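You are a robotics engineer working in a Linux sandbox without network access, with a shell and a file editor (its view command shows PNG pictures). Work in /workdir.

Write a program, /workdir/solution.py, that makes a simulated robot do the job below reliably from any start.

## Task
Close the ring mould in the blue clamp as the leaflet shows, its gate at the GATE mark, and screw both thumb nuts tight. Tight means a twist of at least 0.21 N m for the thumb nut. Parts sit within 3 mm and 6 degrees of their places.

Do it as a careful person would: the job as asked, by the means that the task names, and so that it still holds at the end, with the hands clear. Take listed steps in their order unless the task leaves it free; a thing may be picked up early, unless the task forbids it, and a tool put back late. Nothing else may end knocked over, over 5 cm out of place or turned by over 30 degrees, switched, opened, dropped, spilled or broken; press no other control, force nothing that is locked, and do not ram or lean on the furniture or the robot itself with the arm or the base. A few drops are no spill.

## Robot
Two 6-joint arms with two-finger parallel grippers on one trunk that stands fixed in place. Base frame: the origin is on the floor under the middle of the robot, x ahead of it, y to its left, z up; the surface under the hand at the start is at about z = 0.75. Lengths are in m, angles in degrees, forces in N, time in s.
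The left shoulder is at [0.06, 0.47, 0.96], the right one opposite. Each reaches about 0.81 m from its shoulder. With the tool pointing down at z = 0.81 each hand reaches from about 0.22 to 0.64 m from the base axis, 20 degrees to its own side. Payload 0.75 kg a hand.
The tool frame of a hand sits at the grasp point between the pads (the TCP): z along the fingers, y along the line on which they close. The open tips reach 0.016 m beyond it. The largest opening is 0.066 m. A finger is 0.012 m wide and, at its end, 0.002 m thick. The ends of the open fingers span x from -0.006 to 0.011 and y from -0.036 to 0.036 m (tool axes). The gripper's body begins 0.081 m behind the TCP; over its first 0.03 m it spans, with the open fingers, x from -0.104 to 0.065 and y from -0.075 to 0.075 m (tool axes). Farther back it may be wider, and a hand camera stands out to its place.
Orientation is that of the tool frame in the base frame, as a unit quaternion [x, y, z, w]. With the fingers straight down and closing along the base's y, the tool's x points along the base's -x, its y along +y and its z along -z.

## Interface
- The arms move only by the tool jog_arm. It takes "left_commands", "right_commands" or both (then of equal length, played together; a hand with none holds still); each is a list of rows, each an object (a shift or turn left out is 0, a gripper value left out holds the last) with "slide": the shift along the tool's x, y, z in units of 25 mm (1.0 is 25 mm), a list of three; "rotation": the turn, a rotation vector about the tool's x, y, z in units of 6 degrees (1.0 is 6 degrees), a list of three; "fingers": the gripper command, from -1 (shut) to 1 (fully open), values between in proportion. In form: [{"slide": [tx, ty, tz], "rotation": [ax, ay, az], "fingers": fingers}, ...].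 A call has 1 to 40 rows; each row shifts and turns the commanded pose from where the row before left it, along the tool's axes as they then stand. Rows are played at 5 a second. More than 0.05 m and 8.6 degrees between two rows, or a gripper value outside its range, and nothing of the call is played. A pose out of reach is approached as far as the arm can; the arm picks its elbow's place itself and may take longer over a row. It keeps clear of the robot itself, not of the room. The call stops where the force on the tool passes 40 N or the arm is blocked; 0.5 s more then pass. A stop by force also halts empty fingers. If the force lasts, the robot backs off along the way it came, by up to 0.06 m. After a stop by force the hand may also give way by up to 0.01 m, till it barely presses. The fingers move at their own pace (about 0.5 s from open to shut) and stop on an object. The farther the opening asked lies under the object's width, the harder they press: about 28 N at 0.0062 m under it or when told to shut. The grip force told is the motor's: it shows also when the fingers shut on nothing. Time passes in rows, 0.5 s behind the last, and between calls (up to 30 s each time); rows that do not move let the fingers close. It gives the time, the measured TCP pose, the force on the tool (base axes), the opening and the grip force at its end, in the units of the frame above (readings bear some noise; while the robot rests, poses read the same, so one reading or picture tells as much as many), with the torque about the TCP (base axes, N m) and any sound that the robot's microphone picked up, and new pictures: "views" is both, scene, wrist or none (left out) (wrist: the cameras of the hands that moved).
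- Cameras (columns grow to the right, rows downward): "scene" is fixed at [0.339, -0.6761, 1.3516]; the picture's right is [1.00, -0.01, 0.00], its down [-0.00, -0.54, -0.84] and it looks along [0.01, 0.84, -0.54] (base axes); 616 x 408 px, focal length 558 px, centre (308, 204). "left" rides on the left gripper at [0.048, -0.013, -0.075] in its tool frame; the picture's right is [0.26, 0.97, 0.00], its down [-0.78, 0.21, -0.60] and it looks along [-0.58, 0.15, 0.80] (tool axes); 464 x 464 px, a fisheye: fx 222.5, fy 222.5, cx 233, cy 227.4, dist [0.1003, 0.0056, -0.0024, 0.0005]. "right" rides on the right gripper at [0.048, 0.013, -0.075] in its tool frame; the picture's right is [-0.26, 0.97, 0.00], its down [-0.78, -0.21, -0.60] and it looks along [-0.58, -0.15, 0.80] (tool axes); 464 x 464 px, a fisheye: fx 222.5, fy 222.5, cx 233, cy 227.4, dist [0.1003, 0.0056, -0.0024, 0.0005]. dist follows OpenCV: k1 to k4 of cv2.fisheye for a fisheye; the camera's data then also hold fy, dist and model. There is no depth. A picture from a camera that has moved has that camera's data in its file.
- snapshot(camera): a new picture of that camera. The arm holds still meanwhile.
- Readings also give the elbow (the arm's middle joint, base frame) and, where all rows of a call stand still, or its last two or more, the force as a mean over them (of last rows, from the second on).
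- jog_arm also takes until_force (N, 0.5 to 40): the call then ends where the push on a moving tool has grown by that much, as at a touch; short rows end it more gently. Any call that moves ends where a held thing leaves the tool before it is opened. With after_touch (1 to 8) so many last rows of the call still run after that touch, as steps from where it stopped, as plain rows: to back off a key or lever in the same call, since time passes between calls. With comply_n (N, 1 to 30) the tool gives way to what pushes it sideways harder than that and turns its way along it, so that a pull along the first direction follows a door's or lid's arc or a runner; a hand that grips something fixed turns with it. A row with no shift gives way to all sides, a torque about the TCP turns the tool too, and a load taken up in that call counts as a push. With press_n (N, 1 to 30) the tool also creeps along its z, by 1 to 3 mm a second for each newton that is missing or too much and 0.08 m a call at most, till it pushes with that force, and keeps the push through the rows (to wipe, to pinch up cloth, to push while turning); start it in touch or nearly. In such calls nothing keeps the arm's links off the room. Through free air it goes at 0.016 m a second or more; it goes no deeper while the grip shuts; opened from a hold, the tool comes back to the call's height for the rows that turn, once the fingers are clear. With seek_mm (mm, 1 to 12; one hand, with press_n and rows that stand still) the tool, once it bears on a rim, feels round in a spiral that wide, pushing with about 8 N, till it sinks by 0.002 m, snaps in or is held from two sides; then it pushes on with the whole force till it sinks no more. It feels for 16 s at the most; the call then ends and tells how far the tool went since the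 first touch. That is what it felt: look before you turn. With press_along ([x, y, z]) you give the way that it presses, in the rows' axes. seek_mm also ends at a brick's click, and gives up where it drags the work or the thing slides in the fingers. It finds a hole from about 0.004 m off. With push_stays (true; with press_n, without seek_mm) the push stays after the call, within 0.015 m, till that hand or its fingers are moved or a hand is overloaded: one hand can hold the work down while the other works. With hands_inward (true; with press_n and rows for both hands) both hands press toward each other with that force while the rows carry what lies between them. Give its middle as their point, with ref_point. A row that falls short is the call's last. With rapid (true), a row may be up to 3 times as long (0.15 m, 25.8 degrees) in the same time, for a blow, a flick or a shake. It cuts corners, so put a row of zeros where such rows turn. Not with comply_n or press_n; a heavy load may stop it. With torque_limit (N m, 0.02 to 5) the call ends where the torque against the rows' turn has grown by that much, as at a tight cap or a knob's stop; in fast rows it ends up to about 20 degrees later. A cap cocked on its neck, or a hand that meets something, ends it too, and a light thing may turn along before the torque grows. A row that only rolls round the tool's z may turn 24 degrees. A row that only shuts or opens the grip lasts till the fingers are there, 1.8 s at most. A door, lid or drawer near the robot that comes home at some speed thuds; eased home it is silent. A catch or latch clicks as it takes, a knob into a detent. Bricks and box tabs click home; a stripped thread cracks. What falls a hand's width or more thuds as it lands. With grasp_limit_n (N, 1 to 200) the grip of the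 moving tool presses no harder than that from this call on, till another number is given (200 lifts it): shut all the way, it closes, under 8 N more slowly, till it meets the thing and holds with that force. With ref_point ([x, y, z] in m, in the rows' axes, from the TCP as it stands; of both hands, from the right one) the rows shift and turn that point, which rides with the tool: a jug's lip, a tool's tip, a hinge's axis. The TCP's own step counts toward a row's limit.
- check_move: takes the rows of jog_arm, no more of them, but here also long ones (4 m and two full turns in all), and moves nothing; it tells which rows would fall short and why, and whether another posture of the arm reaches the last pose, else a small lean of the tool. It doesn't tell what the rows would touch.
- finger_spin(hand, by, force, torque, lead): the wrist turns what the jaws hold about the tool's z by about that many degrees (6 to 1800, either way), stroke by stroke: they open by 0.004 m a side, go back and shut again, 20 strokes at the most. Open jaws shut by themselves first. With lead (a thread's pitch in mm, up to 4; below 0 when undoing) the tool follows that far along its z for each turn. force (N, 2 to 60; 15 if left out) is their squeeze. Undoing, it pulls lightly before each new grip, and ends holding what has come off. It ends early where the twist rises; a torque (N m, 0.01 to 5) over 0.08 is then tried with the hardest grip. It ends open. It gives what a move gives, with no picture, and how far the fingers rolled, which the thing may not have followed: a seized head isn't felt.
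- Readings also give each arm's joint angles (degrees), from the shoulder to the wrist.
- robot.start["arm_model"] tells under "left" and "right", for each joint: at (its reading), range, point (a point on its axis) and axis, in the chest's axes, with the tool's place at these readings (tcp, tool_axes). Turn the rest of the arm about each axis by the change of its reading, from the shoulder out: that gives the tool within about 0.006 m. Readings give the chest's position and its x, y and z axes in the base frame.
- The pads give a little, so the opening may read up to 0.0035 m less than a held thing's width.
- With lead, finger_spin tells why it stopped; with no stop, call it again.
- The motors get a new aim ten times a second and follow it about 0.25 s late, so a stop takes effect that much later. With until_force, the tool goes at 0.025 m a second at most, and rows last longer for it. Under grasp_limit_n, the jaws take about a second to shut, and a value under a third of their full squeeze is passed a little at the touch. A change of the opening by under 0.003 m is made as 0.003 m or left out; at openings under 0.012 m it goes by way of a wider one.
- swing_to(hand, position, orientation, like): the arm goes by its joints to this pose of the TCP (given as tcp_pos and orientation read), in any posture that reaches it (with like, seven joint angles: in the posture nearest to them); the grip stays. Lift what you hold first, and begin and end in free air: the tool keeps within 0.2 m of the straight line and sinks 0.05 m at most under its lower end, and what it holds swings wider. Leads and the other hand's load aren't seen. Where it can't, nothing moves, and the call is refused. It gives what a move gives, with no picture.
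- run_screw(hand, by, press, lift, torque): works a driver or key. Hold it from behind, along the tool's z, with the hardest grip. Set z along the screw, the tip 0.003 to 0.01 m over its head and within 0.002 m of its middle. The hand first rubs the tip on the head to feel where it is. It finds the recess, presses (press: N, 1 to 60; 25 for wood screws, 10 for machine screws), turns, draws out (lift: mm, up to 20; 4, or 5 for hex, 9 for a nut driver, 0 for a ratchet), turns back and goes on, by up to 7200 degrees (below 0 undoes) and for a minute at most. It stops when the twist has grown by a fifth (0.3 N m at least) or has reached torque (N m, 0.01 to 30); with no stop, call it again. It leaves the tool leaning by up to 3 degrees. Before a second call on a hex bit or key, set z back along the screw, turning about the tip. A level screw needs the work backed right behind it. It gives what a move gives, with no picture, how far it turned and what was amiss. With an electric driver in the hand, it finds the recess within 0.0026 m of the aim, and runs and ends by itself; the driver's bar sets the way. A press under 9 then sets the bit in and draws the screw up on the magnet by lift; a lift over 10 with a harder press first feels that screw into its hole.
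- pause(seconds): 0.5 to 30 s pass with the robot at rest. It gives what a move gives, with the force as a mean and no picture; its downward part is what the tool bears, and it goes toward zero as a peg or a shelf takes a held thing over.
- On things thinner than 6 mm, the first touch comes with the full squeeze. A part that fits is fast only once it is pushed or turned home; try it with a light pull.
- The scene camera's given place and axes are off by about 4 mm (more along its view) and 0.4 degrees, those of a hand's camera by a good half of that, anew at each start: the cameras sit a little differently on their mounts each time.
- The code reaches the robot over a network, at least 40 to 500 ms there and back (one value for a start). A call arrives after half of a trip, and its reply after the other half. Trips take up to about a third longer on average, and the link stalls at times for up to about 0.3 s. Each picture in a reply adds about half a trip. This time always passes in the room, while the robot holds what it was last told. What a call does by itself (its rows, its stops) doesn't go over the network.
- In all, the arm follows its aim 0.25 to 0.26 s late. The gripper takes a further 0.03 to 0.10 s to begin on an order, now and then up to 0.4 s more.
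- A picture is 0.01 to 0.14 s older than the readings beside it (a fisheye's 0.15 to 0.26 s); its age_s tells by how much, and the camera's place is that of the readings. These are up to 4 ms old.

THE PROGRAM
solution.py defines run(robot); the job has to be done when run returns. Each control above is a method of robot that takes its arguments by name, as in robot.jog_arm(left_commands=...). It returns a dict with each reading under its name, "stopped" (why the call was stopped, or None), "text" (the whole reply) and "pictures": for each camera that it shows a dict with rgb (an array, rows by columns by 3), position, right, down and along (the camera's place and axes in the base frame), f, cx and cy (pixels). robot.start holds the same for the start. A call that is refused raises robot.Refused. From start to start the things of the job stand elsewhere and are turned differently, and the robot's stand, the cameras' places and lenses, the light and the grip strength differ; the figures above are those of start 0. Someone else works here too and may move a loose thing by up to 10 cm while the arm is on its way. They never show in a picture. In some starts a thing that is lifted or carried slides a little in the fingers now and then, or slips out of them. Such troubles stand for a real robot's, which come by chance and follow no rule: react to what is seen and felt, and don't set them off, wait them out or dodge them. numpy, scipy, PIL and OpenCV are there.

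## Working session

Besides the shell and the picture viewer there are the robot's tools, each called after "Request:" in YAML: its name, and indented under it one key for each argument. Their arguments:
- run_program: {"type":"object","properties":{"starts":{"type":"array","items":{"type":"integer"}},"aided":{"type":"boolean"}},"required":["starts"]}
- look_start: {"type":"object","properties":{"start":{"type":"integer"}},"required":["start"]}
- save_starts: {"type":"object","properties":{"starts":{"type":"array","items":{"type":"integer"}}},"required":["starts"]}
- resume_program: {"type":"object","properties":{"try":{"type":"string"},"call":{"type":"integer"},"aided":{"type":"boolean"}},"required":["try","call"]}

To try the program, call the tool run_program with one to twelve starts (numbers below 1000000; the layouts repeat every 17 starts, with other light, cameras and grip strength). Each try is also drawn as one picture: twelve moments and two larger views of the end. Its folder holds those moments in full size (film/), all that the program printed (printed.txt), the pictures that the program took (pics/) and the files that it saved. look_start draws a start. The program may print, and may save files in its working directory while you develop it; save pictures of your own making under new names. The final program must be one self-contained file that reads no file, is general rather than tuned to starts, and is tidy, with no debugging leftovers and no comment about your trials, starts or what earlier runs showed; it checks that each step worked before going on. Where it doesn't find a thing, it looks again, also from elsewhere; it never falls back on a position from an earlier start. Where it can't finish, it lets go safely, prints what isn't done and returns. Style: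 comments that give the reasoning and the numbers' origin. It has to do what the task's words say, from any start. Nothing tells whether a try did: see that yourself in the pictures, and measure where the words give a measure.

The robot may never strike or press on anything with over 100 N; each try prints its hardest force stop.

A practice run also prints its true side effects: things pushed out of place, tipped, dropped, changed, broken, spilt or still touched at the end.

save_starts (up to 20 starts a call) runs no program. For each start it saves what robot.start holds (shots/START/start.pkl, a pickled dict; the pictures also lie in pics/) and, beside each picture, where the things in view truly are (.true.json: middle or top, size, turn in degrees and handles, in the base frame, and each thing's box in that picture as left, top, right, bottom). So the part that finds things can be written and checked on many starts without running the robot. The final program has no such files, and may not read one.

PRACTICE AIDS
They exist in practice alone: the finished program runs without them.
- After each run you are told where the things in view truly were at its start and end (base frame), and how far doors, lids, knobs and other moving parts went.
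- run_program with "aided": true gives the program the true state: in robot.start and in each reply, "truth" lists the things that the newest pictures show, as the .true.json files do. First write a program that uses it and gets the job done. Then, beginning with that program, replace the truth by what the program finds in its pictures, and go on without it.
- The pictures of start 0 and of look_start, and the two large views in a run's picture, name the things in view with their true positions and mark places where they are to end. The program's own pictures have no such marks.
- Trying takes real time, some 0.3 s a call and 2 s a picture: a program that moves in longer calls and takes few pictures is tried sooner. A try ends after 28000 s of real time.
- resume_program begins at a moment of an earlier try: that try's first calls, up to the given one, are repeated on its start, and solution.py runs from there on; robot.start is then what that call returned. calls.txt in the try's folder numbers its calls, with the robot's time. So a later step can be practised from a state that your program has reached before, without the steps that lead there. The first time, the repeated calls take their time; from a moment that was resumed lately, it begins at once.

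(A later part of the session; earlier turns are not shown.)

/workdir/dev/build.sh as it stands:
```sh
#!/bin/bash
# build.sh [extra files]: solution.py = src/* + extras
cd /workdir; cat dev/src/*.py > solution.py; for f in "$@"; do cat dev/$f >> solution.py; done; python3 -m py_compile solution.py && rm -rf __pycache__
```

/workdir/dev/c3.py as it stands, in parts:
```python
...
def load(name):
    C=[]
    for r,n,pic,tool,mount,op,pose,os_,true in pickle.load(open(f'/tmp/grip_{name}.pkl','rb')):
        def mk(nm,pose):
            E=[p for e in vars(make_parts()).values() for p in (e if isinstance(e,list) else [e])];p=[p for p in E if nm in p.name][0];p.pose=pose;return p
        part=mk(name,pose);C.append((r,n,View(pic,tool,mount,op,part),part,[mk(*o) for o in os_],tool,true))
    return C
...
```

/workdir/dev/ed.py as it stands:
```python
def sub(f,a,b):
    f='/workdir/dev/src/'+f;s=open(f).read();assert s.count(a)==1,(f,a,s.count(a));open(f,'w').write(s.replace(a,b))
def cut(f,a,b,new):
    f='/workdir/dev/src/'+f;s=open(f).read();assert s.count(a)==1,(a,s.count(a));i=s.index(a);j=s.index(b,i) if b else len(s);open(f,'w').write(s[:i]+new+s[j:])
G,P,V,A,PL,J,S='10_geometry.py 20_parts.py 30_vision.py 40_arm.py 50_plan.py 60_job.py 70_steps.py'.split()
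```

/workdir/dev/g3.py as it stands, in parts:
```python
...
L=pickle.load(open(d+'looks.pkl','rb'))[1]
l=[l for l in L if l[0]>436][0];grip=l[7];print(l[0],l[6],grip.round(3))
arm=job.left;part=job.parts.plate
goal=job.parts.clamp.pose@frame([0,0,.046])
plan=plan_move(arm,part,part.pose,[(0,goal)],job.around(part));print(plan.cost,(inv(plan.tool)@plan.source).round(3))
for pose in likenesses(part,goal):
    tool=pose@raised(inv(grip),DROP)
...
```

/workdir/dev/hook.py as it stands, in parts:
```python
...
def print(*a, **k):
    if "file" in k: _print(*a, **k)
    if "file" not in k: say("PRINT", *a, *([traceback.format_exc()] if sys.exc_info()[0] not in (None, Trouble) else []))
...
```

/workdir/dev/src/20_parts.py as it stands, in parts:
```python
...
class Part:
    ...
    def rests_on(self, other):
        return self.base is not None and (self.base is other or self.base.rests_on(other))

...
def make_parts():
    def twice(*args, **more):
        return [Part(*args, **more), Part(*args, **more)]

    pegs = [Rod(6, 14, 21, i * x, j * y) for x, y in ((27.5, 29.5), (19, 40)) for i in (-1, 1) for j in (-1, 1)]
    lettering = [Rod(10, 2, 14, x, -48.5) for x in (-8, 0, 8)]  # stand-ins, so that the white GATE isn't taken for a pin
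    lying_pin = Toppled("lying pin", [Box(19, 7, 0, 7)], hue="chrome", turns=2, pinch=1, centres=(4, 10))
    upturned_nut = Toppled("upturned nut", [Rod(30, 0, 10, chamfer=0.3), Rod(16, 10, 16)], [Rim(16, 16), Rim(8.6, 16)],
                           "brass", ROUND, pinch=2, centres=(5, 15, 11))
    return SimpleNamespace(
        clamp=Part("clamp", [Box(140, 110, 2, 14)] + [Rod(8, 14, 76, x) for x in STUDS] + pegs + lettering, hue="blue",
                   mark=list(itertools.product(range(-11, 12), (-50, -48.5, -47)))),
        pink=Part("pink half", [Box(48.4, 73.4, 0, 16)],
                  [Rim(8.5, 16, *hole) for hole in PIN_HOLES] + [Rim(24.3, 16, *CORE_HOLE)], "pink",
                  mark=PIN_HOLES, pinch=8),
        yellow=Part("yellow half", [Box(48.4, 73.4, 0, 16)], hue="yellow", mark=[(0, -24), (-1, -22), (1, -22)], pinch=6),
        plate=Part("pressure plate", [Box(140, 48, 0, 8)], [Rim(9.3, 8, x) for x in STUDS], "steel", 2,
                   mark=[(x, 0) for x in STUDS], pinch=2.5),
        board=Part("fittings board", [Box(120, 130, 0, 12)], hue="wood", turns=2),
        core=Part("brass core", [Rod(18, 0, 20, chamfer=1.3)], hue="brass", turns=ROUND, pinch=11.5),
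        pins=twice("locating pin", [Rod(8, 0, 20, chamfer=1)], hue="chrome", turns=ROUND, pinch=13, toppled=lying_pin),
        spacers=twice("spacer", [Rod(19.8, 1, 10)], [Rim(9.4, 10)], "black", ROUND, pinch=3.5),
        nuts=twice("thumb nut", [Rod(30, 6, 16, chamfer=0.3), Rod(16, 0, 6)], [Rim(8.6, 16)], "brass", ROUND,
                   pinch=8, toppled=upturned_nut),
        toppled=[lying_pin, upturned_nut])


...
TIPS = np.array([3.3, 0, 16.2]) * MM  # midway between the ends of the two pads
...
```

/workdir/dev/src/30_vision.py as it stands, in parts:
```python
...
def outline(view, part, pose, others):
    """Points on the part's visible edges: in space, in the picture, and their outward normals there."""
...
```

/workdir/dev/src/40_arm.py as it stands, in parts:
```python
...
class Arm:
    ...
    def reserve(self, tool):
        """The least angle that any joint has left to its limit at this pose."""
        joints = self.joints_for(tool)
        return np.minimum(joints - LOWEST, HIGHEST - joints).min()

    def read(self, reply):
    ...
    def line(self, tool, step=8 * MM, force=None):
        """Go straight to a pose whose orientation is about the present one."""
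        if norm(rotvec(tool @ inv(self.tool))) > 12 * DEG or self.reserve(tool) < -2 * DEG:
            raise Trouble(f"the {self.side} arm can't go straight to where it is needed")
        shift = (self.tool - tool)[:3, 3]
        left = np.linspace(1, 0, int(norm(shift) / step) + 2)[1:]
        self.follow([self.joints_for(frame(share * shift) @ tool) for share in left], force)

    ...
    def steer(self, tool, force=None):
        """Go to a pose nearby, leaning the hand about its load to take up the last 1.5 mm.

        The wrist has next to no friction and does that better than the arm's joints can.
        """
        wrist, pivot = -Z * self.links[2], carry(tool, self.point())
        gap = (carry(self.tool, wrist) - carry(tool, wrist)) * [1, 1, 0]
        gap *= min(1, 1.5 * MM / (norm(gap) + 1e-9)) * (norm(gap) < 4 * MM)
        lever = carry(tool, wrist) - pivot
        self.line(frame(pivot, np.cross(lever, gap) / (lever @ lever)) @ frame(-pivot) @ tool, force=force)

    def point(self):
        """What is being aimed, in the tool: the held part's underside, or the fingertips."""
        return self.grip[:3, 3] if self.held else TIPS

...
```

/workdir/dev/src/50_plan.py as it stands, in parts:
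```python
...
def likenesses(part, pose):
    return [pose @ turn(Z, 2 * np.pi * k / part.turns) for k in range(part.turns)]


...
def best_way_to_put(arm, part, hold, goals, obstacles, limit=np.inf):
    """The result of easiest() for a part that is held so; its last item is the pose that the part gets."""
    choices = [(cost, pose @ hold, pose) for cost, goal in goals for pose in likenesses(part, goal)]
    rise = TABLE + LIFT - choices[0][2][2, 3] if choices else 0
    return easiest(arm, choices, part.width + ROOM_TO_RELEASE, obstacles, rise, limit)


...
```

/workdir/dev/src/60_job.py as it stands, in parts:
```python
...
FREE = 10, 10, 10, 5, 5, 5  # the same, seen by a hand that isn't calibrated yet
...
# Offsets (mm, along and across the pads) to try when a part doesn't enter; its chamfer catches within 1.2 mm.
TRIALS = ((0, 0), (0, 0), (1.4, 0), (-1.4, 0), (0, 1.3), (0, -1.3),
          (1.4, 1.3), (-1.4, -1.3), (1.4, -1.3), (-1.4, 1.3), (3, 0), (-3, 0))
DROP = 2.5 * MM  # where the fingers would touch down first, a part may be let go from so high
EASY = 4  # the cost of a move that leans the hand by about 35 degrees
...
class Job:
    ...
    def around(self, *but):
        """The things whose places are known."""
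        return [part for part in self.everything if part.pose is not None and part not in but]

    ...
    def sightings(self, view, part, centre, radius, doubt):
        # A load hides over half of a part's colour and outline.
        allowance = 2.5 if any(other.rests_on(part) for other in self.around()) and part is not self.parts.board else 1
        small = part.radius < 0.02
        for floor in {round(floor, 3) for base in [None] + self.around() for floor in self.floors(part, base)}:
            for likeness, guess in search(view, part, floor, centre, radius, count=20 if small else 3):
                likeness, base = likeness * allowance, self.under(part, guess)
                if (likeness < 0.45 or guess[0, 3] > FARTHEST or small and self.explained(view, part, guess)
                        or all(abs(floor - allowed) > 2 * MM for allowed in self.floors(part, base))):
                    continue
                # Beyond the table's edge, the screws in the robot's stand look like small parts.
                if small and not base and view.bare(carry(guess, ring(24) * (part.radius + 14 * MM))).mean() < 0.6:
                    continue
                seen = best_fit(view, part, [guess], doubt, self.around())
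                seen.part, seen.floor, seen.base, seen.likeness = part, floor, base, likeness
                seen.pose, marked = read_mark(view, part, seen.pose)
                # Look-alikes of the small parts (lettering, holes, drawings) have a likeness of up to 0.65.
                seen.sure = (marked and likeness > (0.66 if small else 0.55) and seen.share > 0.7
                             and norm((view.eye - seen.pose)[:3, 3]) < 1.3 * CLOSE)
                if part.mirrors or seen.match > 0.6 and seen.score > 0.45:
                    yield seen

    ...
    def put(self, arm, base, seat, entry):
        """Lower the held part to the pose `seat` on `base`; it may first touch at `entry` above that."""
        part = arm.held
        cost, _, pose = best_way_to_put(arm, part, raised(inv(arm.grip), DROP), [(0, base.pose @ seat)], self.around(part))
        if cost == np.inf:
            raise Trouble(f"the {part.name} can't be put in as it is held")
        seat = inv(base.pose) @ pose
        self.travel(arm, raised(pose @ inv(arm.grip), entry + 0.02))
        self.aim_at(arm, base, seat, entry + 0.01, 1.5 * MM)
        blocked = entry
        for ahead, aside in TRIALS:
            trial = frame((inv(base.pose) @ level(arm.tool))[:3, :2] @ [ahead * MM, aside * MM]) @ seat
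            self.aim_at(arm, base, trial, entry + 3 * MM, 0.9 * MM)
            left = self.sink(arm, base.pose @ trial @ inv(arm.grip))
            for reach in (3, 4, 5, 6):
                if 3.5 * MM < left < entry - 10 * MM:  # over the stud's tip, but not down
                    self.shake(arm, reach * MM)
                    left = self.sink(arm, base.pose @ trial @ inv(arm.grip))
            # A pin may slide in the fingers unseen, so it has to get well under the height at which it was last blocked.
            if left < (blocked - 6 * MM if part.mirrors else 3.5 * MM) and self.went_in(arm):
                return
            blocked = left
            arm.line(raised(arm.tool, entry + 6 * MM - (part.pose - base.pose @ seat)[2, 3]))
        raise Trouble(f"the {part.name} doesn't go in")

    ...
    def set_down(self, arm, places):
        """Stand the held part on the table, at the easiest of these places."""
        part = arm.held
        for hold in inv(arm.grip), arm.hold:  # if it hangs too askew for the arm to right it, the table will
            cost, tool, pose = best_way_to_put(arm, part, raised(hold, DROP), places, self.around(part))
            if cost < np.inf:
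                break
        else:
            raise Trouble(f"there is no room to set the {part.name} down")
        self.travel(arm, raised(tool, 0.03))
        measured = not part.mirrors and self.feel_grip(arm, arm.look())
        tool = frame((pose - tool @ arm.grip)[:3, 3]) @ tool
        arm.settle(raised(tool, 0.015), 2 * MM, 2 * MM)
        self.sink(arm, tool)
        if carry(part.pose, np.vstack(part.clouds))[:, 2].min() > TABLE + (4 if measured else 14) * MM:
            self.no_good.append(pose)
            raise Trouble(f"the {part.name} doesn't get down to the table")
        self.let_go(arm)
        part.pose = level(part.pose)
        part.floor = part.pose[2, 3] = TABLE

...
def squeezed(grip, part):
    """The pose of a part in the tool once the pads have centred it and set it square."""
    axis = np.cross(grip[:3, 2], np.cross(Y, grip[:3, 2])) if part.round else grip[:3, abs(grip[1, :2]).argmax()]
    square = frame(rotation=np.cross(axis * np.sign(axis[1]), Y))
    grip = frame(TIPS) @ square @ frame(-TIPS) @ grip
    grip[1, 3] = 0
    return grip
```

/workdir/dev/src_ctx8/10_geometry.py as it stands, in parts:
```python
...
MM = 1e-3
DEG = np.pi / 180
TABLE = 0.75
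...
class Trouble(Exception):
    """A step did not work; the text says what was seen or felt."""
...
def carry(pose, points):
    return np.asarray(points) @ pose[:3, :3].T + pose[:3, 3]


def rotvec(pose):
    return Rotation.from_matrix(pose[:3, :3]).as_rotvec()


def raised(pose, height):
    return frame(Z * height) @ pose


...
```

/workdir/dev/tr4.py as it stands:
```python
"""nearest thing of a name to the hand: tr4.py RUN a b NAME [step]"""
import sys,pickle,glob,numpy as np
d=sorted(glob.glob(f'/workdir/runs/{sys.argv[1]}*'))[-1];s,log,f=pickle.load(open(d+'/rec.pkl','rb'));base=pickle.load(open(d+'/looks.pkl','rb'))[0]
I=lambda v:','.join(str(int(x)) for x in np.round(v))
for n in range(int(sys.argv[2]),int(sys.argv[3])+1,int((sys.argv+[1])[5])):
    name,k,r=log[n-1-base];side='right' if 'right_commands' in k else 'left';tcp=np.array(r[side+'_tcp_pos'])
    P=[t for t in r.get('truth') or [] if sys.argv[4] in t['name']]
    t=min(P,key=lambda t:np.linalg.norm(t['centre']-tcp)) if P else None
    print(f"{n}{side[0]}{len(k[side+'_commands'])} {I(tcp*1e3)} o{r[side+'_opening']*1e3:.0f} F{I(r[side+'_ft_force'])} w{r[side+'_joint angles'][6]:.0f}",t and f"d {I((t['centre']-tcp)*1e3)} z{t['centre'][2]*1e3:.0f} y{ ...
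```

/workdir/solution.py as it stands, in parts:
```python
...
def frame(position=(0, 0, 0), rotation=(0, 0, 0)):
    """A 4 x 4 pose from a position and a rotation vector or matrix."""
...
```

View /workdir/runs/050_start83/film.png

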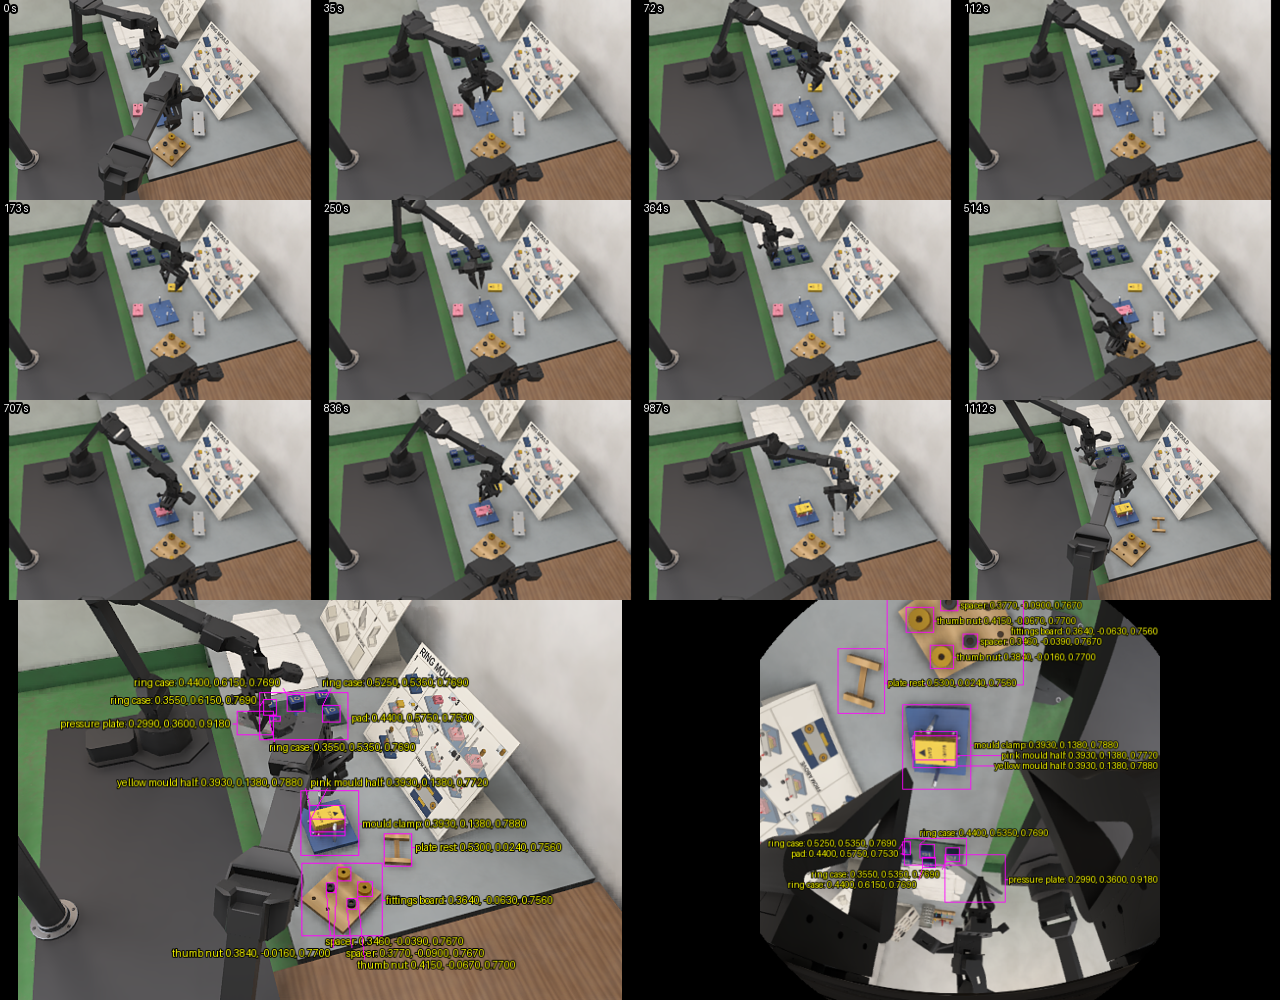

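```bash
cd /workdir/dev; python3 - <<'E'
s=open('g3.py').read()
s=s.replace("l=[l for l in L if l[0]>436][0];grip=l[7];print(l[0],l[6],grip.round(3))\n","")
s=s.replace("for pose in likenesses(part,goal):","""arm.read(log[434][2]);cs=[c for c in pickle.load(open(d+'cases.pkl','rb')) if c['n']==424];fits=[f for f in pickle.load(open(d+'rec.pkl','rb'))[2] if f[0]==424]
grip=squeezed(inv(arm.tool)@fits[-1][3],part);print(grip.round(3));print(squeezed(inv(plan.tool)@plan.source,part).round(3))
for pose in likenesses(part,goal):""")
open('g3.py','w').write(s)
E
python3 g3.py
```

```text
5.6718083955779095 [[-0.85 -0.15 -0.5  -0.  ]
 [-0.17  0.98  0.   -0.  ]
 [ 0.49  0.09 -0.87  0.03]
 [ 0.    0.    0.    1.  ]]
[[-0.87 -0.   -0.5  -0.01]
 [-0.    1.   -0.    0.  ]
 [ 0.5   0.   -0.87  0.02]
 [ 0.    0.    0.    1.  ]]
[[-0.87 -0.   -0.5  -0.  ]
 [-0.    1.   -0.    0.  ]
 [ 0.5   0.   -0.87  0.03]
 [ 0.    0.    0.    1.  ]]
[ -56.   66.   44.   23.   95. -148.] [ -56.   62.   41.   23.  101. -146.] -1.2
   2.0 [ -46.   43.   82.   -3.   47. -130.] 2.5
   1.8 [ -49.   48.   73.    6.   58. -139.] 2.2
   2.0 [ -52.   53.   64.   13.   71. -144.] 2.2
   1.3 [ -42.   40.   91.  -18.   38. -113.] 2.4
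   0.7 [ -45.   42.   84.   -3.   46. -129.] 2.6
   0.4 [ -48.   46.   76.    6.   57. -138.] 2.2
   0.7 [ -51.   51.   67.   13.   69. -143.] 2.1
   1.3 [ -54.   58.   56.   18.   82. -146.] 1.9
   2.3 [ -56.   65.   44.   23.   95. -147.] 2.3
   0.8 [ -41.   39.   92.  -19.   37. -112.] 2.5
   0.2 [ -44.   41.   86.   -4.   46. -127.] 2.6
   0.0 [ -47.   45.   78.    6.   56. -137.] 2.2
   0.2 [ -50.   50.   69.   13.   68. -143.] 2.0
   0.8 [ -53.   56.   59.   18.   80. -146.] 2.2
   1.9 [ -55.   63.   48.   23.   93. -147.] 2.3
   1.3 [ -39.   38.   94.  -19.   37. -110.] 2.5
   0.7 [ -43.   40.   88.   -4.   45. -126.] 2.5
   0.4 [ -47.   44.   80.    6.   55. -136.] 2.2
   0.7 [ -50.   49.   72.   13.   67. -142.] 2.0
   1.3 [ -52.   55.   62.   19.   79. -146.] 2.2
   2.3 [ -54.   62.   52.   23.   91. -147.] 2.3
   2.0 [ -42.   39.   89.   -4.   44. -125.] 2.5
   1.8 [ -46.   43.   82.    6.   54. -135.] 2.2
   2.0 [ -49.   47.   74.   13.   66. -142.] 2.2
[-36.  38.  99. -40.  33.  91.] [-36.  31.  97. -33.  39.  82.] -1.2
   2.0 [-49.  48.  73.  13.  66.  38.] 2.5
   1.8 [-46.  44.  81.   6.  55.  44.] 2.2
   2.0 [-43.  40.  88.  -4.  45.  54.] 2.2
   1.3 [-53.  56.  61.  18.  79.  34.] 2.6
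   0.7 [-50.  50.  70.  13.  67.  37.] 2.4
   0.4 [-47.  45.  79.   6.  56.  43.] 2.2
   0.7 [-44.  41.  86.  -4.  46.  53.] 2.2
   1.3 [-40.  38.  93. -19.  38.  69.] 2.2
   2.3 [-36.  37.  99. -40.  33.  91.] 2.0
   0.8 [-53.  57.  58.  18.  81.  34.] 2.5
   0.2 [-51.  51.  68.  13.  69.  37.] 2.4
   0.0 [-48.  46.  77.   6.  57.  42.] 2.2
   0.2 [-45.  42.  84.  -3.  46.  52.] 2.2
   0.8 [-41.  39.  91. -18.  38.  67.] 2.2
   1.9 [-37.  38.  97. -39.  33.  89.] 1.9
   1.3 [-54.  59.  54.  18.  83.  33.] 2.2
   0.7 [-52.  52.  65.  13.  70.  36.] 2.5
   0.4 [-49.  47.  74.   6.  58.  42.] 2.2
   0.7 [-46.  43.  82.  -3.  47.  51.] 2.2
   1.3 [-42.  40.  90. -17.  38.  65.] 2.1
   2.3 [-39.  39.  96. -38.  33.  87.] 1.9
   2.0 [-52.  54.  62.  13.  71.  36.] 2.5
   1.8 [-50.  48.  72.   6.  59.  41.] 2.2
   2.0 [-46.  44.  80.  -3.  48.  49.] 2.2
```

```bash
cd /workdir/dev; awk -F'[][]' '$2>=417 && $2<=437' ../runs/050_start83/dev.log | cut -c1-150; cat >> g3.py <<'E'
print('tips in plate',(carry(inv(grip),TIPS)/MM).round(1))
for c in range(424,438):
    r=log[c-1][2];arm.read(r);print(c,(carry(inv(fits[-1][3]),carry(arm.tool,TIPS))/MM).round(1),r['left_ft_force'],r['left_opening'])
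E
python3 g3.py | tail -15
```

```text
[417] take pressure plate left cost 5.7 lean 30 [-36.54  79.14  23.39 -23.72  66.43  74.91]
[419] line l err [ 1.75 -1.21  3.74 -0.39 -0.18 -0.23] F None bias [ 0.34 -3.2   4.56 -0.08 -2.29  1.24]
[420] fingers 66.0 -> 66.0
[421]   fit pressure plate share 1.00 match 1.00 score 0.73 [-0.21  0.68  1.67 -0.26 -0.01 -0.03]
[422] line l err [-0.46 -1.9  -3.87  0.01  0.54 -0.13] F None bias [ 0.34 -2.56  3.62 -0.13 -1.83  1.02]
[423] line l err [-0.16 -0.74 -0.36 -0.04  0.31  0.14] F None bias [ 0.33 -2.39  3.34 -0.16 -1.66  0.86]
[423] settle True [-0.23 -0.75 -0.35]
[424]   fit pressure plate share 1.00 match 1.00 score 0.70 [ 0.12 -0.15  1.73 -0.55  0.06 -0.05]
[425] line l err [-0.8   0.77 -0.61  0.25  0.16  0.32] F None bias [ 0.33 -2.55  3.67 -0.1  -1.79  0.74]
[425] settle True [-0.82  0.83 -0.63]
[426] line l err [-0.45  0.09 -0.98  0.11  0.14 -0.  ] F None bias [ 0.33 -2.5   3.66 -0.08 -1.75  0.7 ]
[427] line l err [-0.12  0.62  1.29  0.16  0.06  0.  ] F None bias [ 0.38 -2.62  3.69 -0.02 -1.67  0.65]
[428] line l err [ 1.08 -0.3   0.67 -0.02 -0.33  0.15] F None bias [ 0.38 -2.65  3.8   0.03 -1.79  0.63]
[429] line l err [ 0.59 -1.02  3.13 -0.08 -0.2  -0.21] F None bias [ 0.38 -2.43  3.58  0.08 -1.61  0.59]
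[430] line l err [ 0.77 -0.28  0.96 -0.06 -0.23  0.11] F None bias [ 0.41 -2.46  3.59  0.1  -1.68  0.57]
[431] line l err [-1.38  1.14 -5.96  0.25  0.1  -0.07] F None bias [ 0.41 -2.31  3.98  0.1  -1.95  0.75]
[432] line l err [ 1.48 -1.16  2.89 -0.12 -0.22  0.04] F None bias [ 0.41 -2.21  3.61  0.15 -1.78  0.62]
[433] line l err [ 0.7  -0.37  2.46 -0.1  -0.26  0.11] F None bias [ 0.42 -2.33  3.7   0.17 -1.86  0.6 ]
[433] settle False [ 0.78 -0.4   2.46]
[435] fingers 0.0 -> 48.0
[436] line l err [ 1.13 -1.64  7.29 -0.5  -0.44  0.37] F None bias [ 0.42 -2.73  3.94  0.1  -2.04  0.51]
[436] PRINT Trouble: the pressure plate can't be put in as it is held
tips in plate [-11.8  -0.   -1.1]
424 [-10.7  -0.1  19.3] [-5.1, 3.9, 1.6] 0.066
425 [-9.5  1.   8.5] [-8.6, 5.9, 0.4] 0.066
426 [-10.    0.5   5.9] [-6.6, 5.8, 1.6] 0.066
427 [-9.4  0.4  3.6] [4.7, -2.9, -0.4] 0.066
428 [-9.9 -1.2  4.2] [3.7, -1.8, -2.6] 0.066
429 [-10.8  -0.9   1.7] [8.8, -5.3, -2.6] 0.066
430 [-10.   -0.9   3.9] [1.3, -1.3, -1.7] 0.066
431 [-9.3  1.7 10.9] [-7.5, 4.8, 0.6] 0.066
432 [-10.6  -1.8   2. ] [-4.9, 3.6, 1.8] 0.066
433 [-10.1  -0.8   2.4] [1.0, -0.9, -3.0] 0.066
434 [-11.7  -1.8  -1.4] [2.3, -0.6, -0.8] 0.066
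435 [-11.8  -3.3  -1.1] [2.0, -1.9, 0.1] 0.048
436 [-13.   -5.3  16.5] [3.1, -2.6, -4.8] 0.048
437 [-13.5  -5.9  17. ] [-2.0, 0.7, -1.7] 0.048
```

```bash
cd /workdir; grep -h -E "spot (clamp|fittings board) " runs/04[3678]*/dev.log runs/050*/dev.log | awk '$2=="spot"' | sed 's/fittings board/board/' | awk '$4!="-"{print $3,$4,$6,$8,$10,$12}' > /tmp/u.txt; python3 - <<'E'
import numpy as np
R=[l.split() for l in open('/tmp/u.txt')]
for n in 'clamp','board':
    for s in 'True','False':
        A=np.array([r[2:] for r in R if r[0]==n and r[1]==s],float);print(n,s,len(A));print(np.percentile(A,[0,5,25,50,100],axis=0).round(2).T)
E
grep -c "spot clamp" runs/04[3678]*/dev.log runs/050*/dev.log | awk -F: '{printf "%s ",$2}'; echo;  grep -c "spot fittings" runs/04[3678]*/dev.log runs/050*/dev.log | awk -F: '{printf "%s ",$2}'; awk -F'[][]' '$2>=109 && $2<=135' runs/050_start88/dev.log | grep -v "\] line" | cut -c1-150 | head; cd dev; python3 tr4.py 050_start88 118 190 "locating pin" 2>&1 | head -20
```

```text
clamp True 57
[[0.55 0.57 0.66 0.68 0.78]
 [0.94 0.96 1.   1.   1.  ]
 [0.97 0.99 0.99 1.   1.  ]
 [0.81 0.84 0.91 0.94 0.98]]
clamp False 93
[[0.48 0.51 0.56 0.69 0.81]
 [0.51 0.62 0.85 1.   1.  ]
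 [0.63 0.94 0.98 1.   1.  ]
 [0.49 0.73 0.85 0.9  0.97]]
board True 56
[[0.61 0.66 0.75 0.78 0.82]
 [0.94 0.94 0.96 0.97 1.  ]
 [0.67 0.74 0.93 0.96 1.  ]
 [0.61 0.69 0.81 0.91 0.98]]
board False 56
[[0.51 0.62 0.74 0.78 0.84]
 [0.47 0.48 0.59 0.72 1.  ]
 [0.81 0.84 0.95 0.97 1.  ]
 [0.56 0.62 0.87 0.9  0.95]]
2 2 4 2 2 2 2 2 2 2 2 2 2 2 7 2 2 2 2 2 2 2 2 2 2 2 2 2 2 2 2 2 2 2 2 2 2 2 2 2 2 2 2 2 2 2 38 2 2 2 2 2 2 2 2 2 
3 2 3 5 3 2 3 3 3 3 2 3 2 2 3 3 3 3 2 3 5 3 2 3 3 3 3 2 3 2 2 3 3 3 3 3 3 5 3 2 3 3 3 3 2 2 3 3 3 3 2 3 5 3 2 3 [109] INJECT pin
[120] STOP jog_arm None True
[122] fingers 14.0 -> 13.6
[123] PRINT Trouble: injected pin
[125] fingers 23.6 -> 23.6
[128] fingers 35.8 -> 35.8
[131]   fit clamp share 0.92 match 1.00 score 0.96 [-0.17 -0.57  0.18 -0.21 -0.16  0.09]
[132]   fit clamp share 0.92 match 1.00 score 0.96 [-0.06 -0.02  0.2  -0.2  -0.21  0.  ]
[132]   fit search locating pin -0.00
[132]   fit search locating pin -0.00
118l2 258,9,813 o7 F3,-6,-2 w21 d -4,-5,-24 z789 y-60 t1 
119l18 271,25,813 o7 F3,-2,-1 w102 d -10,-23,-18 z795 y-65 t40 
120l4 271,22,812 o7 F-2,10,21 w106 d -10,-22,-19 z793 y-65 t41 
121l1 272,22,812 o7 F-2,8,20 w106 d -11,-22,-19 z793 y-65 t41 
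122l2 272,22,812 o14 F-2,9,20 w106 d 36,-96,-46 z766 y-80 t0 
123l9 269,27,829 o14 F0,0,-3 w91 d 39,-101,-63 z766 y-80 t0 
124l1 269,27,829 o14 F0,-1,0 w91 d 39,-101,-63 z766 y-80 t0 
125l2 268,28,828 o24 F-1,2,0 w90 d 39,-102,-62 z766 y-80 t0 
126l5 266,30,856 o24 F1,0,-4 w77 d 42,-104,-90 z766 y-80 t0 
127r1 288,-356,951 o26 F0,-2,-1 w26 d 20,282,-185 z766 y-80 t0 
128r2 288,-356,952 o36 F0,0,0 w26 d 20,282,-186 z766 y-80 t0 
129l2 265,31,859 o24 F0,0,-4 w74 d 43,-105,-93 z766 y-80 t0 
130l17 500,147,879 o24 F-7,4,0 w-1 d -192,-221,-113 z766 y-80 t0 
131l1 501,147,879 o24 F-6,4,0 w-1 d -193,-221,-113 z766 y-80 t0 
132l1 501,147,879 o24 F-7,4,-1 w-1 d -193,-221,-113 z766 y-80 t0 
133l14 469,202,867 o24 F4,-3,-2 w55 d -161,-276,-101 z766 y-80 t0 
134l2 468,203,853 o24 F0,-1,2 w54 d -161,-277,-87 z766 y-80 t0 
135l1 468,204,852 o24 F0,0,2 w54 d -161,-278,-87 z766 y-80 t0 
136l2 469,204,862 o24 F0,0,-3 w54 d -161,-278,-96 z766 y-80 t0 
137l28 437,162,863 o24 F-1,1,-1 w-56 d -129,-236,-97 z766 y-80 t0 
```

```bash
cd /workdir/dev; python3 - <<'E'
from ed import *
sub(J,'''        # A load hides over half of a part's colour and outline.
        allowance = 2.5 if any(other.rests_on(part) for other in self.around()) and part is not self.parts.board else 1
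''','''        # A load hides over half of a part's colour and outline; a camera that is off by 6 degrees distorts a third away.
        loaded = any(other.rests_on(part) for other in self.around()) and part is not self.parts.board
        allowance = 2.5 if loaded else 1.5 if doubt is FREE else 1
''')
sub(J,"DROP = 2.5 * MM","DROP = 3.5 * MM")
sub(J,"if 3.5 * MM < left < entry - 10 * MM:","if DROP < left < entry - 10 * MM:")
sub(J,"if part.mirrors else 3.5 * MM) and","if part.mirrors else DROP) and")
sub(J,'''        for hold in inv(arm.grip), arm.hold:  # if it hangs too askew for the arm to right it, the table will
            cost, tool, pose = best_way_to_put(arm, part, raised(hold, DROP), places, self.around(part))
''','''        # If it hangs too askew for the arm to right it, the table will; if it is held too deep, it has to drop farther.
        for drop, hold in itertools.product((DROP, 3 * DROP), (inv(arm.grip), arm.hold)):
            cost, tool, pose = best_way_to_put(arm, part, raised(hold, drop), places, self.around(part))
''')
sub(J,"> TABLE + (4 if measured else 14) * MM:","> TABLE + drop + (1 if measured else 10) * MM:")
sub(A,'''        """Go straight to a pose whose orientation is about the present one."""
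        if norm(rotvec(tool @ inv(self.tool))) > 12 * DEG or self.reserve(tool) < -2 * DEG:
            raise Trouble(f"the {self.side} arm can't go straight to where it is needed")
''','''        """Go straight to a pose whose orientation is about the present one."""
''')
sub(A,'''        wrist, pivot = -Z * self.links[2], carry(tool, self.point())
''','''        if norm(rotvec(tool @ inv(self.tool))) > 12 * DEG or self.reserve(tool) < -2 * DEG:
            raise Trouble(f"the {self.side} arm can't go straight to where it is needed")
        wrist, pivot = -Z * self.links[2], carry(tool, self.point())
''')
E
grep -n "\.line(" src/*.py | cut -c1-170
```

```text
src/40_arm.py:150:        self.line(frame(pivot, np.cross(lever, gap) / (lever @ lever)) @ frame(-pivot) @ tool, force=force)
src/60_job.py:63:            arm.line(self.within_reach(arm, raised(arm.tool, up)))
src/60_job.py:66:            arm.line(tool)
src/60_job.py:347:        arm.line(raised(arm.tool, 0.025), step=4 * MM)
src/60_job.py:394:            arm.line(raised(arm.tool, entry + 6 * MM - (part.pose - base.pose @ seat)[2, 3]))
src/60_job.py:414:        arm.line(raised(before, 8 * MM), 3 * MM, 0 * Z)
src/60_job.py:437:        arm.line(raised(arm.tool, part.height + 0.015), step=4 * MM)
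src/60_job.py:514:            arm.line(raised(arm.tool, 0.025), step=4 * MM)
src/60_job.py:522:        arm.line(raised(arm.tool, 0.035), step=4 * MM)
src/70_steps.py:63:                arm.line(self.within_reach(arm, raised(arm.tool, rise)))
src/70_steps.py:88:                arm.line(frame(pull.direction * pull.length) @ start, 4 * MM, force * pull.direction)
src/70_steps.py:95:            arm.line(raised(arm.tool, 0.065))
```

```bash
cd /workdir; awk -F'[][]' '$2>=879 && $2<=962' runs/050_start90/dev.log | grep -v "\] line" | cut -c1-150 | grep -v "fit clamp" | head -50; cd dev; python3 tr4.py 050_start90 876 960 "thumb nut" 4 2>&1 | head -24
```

```text
[879] stand_up thumb nut [320.63  -9.27 749.31   0.     0.   134.99]
[879] PRINT Trouble: injected nut
[881] fingers 45.6 -> 45.7
[883] fingers 52.1 -> 51.8
[888]   fit search thumb nut 0.00
[888]   fit thumb nut share 1.00 match 0.12 score 0.05 [ 0.12  0.12 -0.    0.2  -0.57  0.  ]
[888]   fit search thumb nut 0.00
[888]   fit thumb nut share 0.40 match 0.36 score 0.21 [-2.19 -1.16 -0.31 -0.69 -0.92 -0.01]
[891]   fit search thumb nut 0.00
[891]   fit thumb nut share 1.00 match 0.36 score 0.17 [-2.08 -0.7  -0.28 -0.15  0.21  0.01]
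[891]   fit search thumb nut 0.00
[891]   fit thumb nut share 1.00 match 0.11 score 0.07 [-1.13 -0.49 -0.09  0.54 -0.08 -0.01]
[893]   fit search thumb nut -0.00
[893]   fit thumb nut share 1.00 match 0.23 score 0.12 [ 0.6  -0.3   0.29 -0.16  0.88  0.03]
[893]   fit search thumb nut -0.00
[893]   fit thumb nut share 1.00 match 0.12 score 0.07 [ 1.01  0.63  0.05  0.03  0.43 -0.  ]
[893] seated thumb nut False
[896]   fit thumb nut share 1.00 match 1.00 score 0.58 [ 0.07  0.09 -0.61 -0.02  0.03  0.  ]
[896]   fit upturned nut share 1.00 match 1.00 score 0.79 [-0.21 -0.44 -0.04  0.01 -0.05 -0.  ]
[896]   fit upturned nut share 1.00 match 0.50 score 0.22 [-0.06  0.6  -0.01 -0.01 -0.   -0.  ]
[896] spot thumb nut True like 0.91 share 1.00 match 1.00 score 0.79 [324.42  -6.71 749.96   0.01  -0.05  -0.  ]
[899] fingers 42.0 -> 42.1
[900]   fit upturned nut share 1.00 match 0.00 score 0.00 [ 0.22  0.18 -0.   -0.    0.    0.  ]
[900]   fit search upturned nut 0.00
[900]   fit upturned nut share 1.00 match 0.00 score 0.00 [-0.29 -0.16  0.    0.   -0.   -0.  ]
[900] PRINT Trouble: the upturned nut isn't where it was seen
[902] fingers 55.7 -> 55.8
[904] fingers 52.1 -> 51.8
[909]   fit search thumb nut 0.00
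[909]   fit thumb nut share 1.00 match 0.13 score 0.05 [ 0.58  1.16  0.02 -0.42 -0.88 -0.01]
[909]   fit search thumb nut 0.00
[909]   fit thumb nut share 0.59 match 0.28 score 0.09 [ 0.47 -0.11  0.05  0.03  0.23 -0.  ]
[912]   fit search thumb nut -0.00
[912]   fit thumb nut share 1.00 match 0.39 score 0.20 [-0.62  1.45  0.35  0.82 -0.47 -0.  ]
[912]   fit search thumb nut -0.00
[912]   fit thumb nut share 1.00 match 0.12 score 0.07 [-1.51  0.2   0.01  0.27  0.04 -0.01]
[914]   fit search thumb nut -0.00
[914]   fit thumb nut share 1.00 match 0.24 score 0.13 [-1.55 -0.29 -0.14  0.42  0.17 -0.01]
[914]   fit search thumb nut -0.00
[914]   fit thumb nut share 1.00 match 0.11 score 0.06 [ 0.44  0.54  0.01 -0.03  0.06 -0.  ]
[914] seated thumb nut False
[917]   fit thumb nut share 1.00 match 0.91 score 0.55 [ 0.82  0.07 -0.61  0.03  0.06 -0.  ]
[917]   fit thumb nut share 1.00 match 0.72 score 0.27 [ 0.08  0.63 -0.02  0.    0.   -0.  ]
[917]   fit upturned nut share 1.00 match 0.98 score 0.77 [ 0.36  0.08  0.17 -0.06 -0.1   0.  ]
[917]   fit upturned nut share 1.00 match 0.60 score 0.29 [-0.73 -1.   -0.02  0.01  0.01 -0.01]
[917]   fit upturned nut share 1.00 match 0.54 score 0.29 [ 1.01  0.78 -0.01 -0.01  0.02  0.  ]
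[917] spot thumb nut True like 0.94 share 1.00 match 0.98 score 0.77 [360.78 -58.63 750.17  -0.06  -0.1    0.  ]
[920] fingers 42.0 -> 42.1
[921]   fit upturned nut share 1.00 match 0.92 score 0.76 [ 0.08  0.2   0.92 -0.15  0.27  0.01]
[924] settle True [-0.02  0.78  1.58]
876r2 329,-9,772 o27 F-3,-3,11 w-124 d -3,1,-14 z758 y157 t180 
880l1 299,352,950 o36 F-1,1,1 w28 d 84,-197,-121 z829 y161 t0 
884r7 331,-6,863 o52 F1,1,-3 w-116 d -5,-2,-105 z758 y157 t180 
888l1 453,105,867 o46 F-2,2,1 w2 d -70,50,-38 z829 y161 t0 
892l28 453,74,897 o46 F1,0,-1 w-54 d -70,81,-68 z829 y161 t0 
896r1 337,7,889 o52 F-3,-7,-1 w-1 d -11,-15,-131 z758 y157 t180 
900r1 320,-1,793 o42 F0,0,0 w-59 d 43,-58,-35 z758 y159 t180 
904r2 319,-1,793 o52 F1,6,0 w-59 d 44,-58,-35 z758 y159 t180 
908l1 453,104,865 o56 F-3,3,0 w2 d -70,50,-36 z829 y161 t0 
912l1 490,114,897 o56 F6,-4,-1 w58 d -107,41,-68 z829 y161 t0 
916r17 340,10,890 o52 F-3,-7,-1 w-1 d 22,-69,-132 z758 y159 t180 
920r2 374,-63,796 o42 F-1,0,2 w50 d -11,4,-38 z758 y159 t180 
924r2 375,-64,769 o42 F8,7,-3 w49 d -12,5,-11 z758 y159 t180 
928r1 375,-63,766 o42 F0,0,-1 w49 d -12,4,-8 z758 y159 t180 
932r2 354,-64,783 o29 F-1,-5,1 w124 d 6,2,-10 z773 y72 t90 
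936r2 355,-60,780 o29 F-1,-4,1 w126 d 5,3,-10 z770 y74 t90 
940r2 355,-60,775 o29 F-1,-4,8 w126 d 5,2,-10 z765 y74 t90 
944r2 375,-60,776 o42 F1,1,-2 w50 d -16,0,-12 z764 y75 t90 
948r7 374,-62,794 o27 F3,4,-4 w50 d -15,4,-9 z785 y76 t90 
952r2 358,-60,776 o27 F-1,-4,2 w124 d 6,2,-12 z764 y6 t1 
956r2 358,-59,770 o27 F-2,-3,3 w124 d 6,2,-12 z758 y6 t1 
960r9 360,-56,806 o42 F3,5,-3 w121 d 5,0,-48 z758 y7 t0 
```

```bash
cd /workdir/dev; python3 - <<'E'
from ed import *
sub(J,"TRIALS = ((0, 0)","NUDGES = ((0, 0)")
sub(J,"in TRIALS:","in NUDGES:")
s=open('/workdir/dev/src/60_job.py').read()
s=s.replace("trial = frame(","nudged = frame(").replace("base, trial,","base, nudged,").replace("@ trial @","@ nudged @")
open('/workdir/dev/src/60_job.py','w').write(s)
E
grep -n -i "trial\|start [0-9]\|debug" src/*.py; ./build.sh; cd ..; wc solution.py; awk 'length>120{print FILENAME":"FNR": "length": "$0}' dev/src/*.py | cut -c9-; python3 -m pyflakes solution.py 2>&1 | head
```

```text
 1721 12091 91153 solution.py
10_geometry.py:137: 121:             # On the near side of a chamfer only the edge of the end face stands out; on the far side both blur into one.
10_geometry.py:140: 131:                 yield self.centre + (self.radius - cut) * arc + (z + side * cut) * Z, np.cross(Z, arc), -arc - side * Z, silhouette
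20_parts.py:57: 121:     lettering = [Rod(10, 2, 14, x, -48.5) for x in (-8, 0, 8)]  # stand-ins, so that the white GATE isn't taken for a pin
20_parts.py:67: 122:         yellow=Part("yellow half", [Box(48.4, 73.4, 0, 16)], hue="yellow", mark=[(0, -24), (-1, -22), (1, -22)], pinch=6),
30_vision.py:38: 121:         return p[..., :2] * scale[..., None] * [picture["f"], picture["fy"]] + [picture["cx"] - 0.5, picture["cy"] - 0.5]
30_vision.py:125: 124:     if hue not in ("steel", "chrome", "brass"):  # bare metal mirrors what is around it; other colours end at the silhouette
30_vision.py:211: 122:     """The same for a pin, which mirrors the ground and is partly lost in it. A standing one shows its end as a grey disc,
40_arm.py:160: 121:             if norm(error[:2]) < across and abs(error[2]) < height and norm(rotvec(tool @ inv(self.tool))) < slack * DEG:
50_plan.py:8: 130: # The robot won't bring these points of the hand (rail ends, motor, wrist) nearer to its trunk than this x; found with check_move.
50_plan.py:94: 128:         taking, tool, likeness = easiest(arm, ways_to_take(part, source, hold), part.opening, obstacles, 0.05, best.cost - cost)
50_plan.py:184: 123:             tool = tips @ turn(Z, (heading + skew) * DEG) @ turn(X, roll * DEG) @ turn(Y, lean * DEG) @ DOWN @ frame(-TIPS)
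60_job.py:14: 122: SLIDES = [list(itertools.product(*steps)) for steps in (((0, -2.5, 2.5), (0, 2.5)), (range(-9, 10, 2), range(-6, 10, 3)))]
60_job.py:35: 125:         self.everything = [p for entry in vars(self.parts).values() for p in (entry if isinstance(entry, list) else [entry])]
60_job.py:86: 124:         sights = [(View(view.picture, np.eye(4), arm.mount, view.opening), finger_edges(view.opening)) for view, _ in shots]
60_job.py:96: 126:             pose = anchor.pose if second else search(view, anchor, TABLE, anchor.pose[:2, 3], 0.06, yaw_of(anchor.pose))[0][1]
60_job.py:201: 130:         return max((seen for form in forms for seen in self.sightings(view, form, centre, radius, doubt)), default=None, key=rank)
60_job.py:204: 121:         # A load hides over half of a part's colour and outline; a camera that is off by 6 degrees distorts a third away.
60_job.py:258: 123:             if leaning.match > 0.8 and tilt_of(leaning.pose) > 3 * DEG and leaning.score > (found.score if found else 0.6):
60_job.py:313: 123:         """Poses on the bare table that have room for the part, as (cost, pose): the handiest, and a spread of the rest."""
60_job.py:315: 124:         places = [frame([x, y, TABLE], Z * yaw) for x in np.arange(0.26, 0.56, 0.015) for y in np.arange(-0.13, 0.24, 0.015)
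60_job.py:375: 123:         cost, _, pose = best_way_to_put(arm, part, raised(inv(arm.grip), DROP), [(0, base.pose @ seat)], self.around(part))
60_job.py:390: 121:             # A pin may slide in the fingers unseen, so it has to get well under the height at which it was last blocked.
60_job.py:462: 125:         """The plan that planner(pose, limit) makes for a part, which is first moved on the table if that makes it easier."""
60_job.py:498: 134:         plan = self.prepare(part, lambda source, limit: plan_tipping((self.left, self.right), part, source, self.around(part), limit))
70_steps.py:25: 134:             return f"putting in a {part.name}", lambda again: self.install(part, base, frame(np.array(place) * MM), entry * MM, again)
python3.13: No module named pyflakes
```

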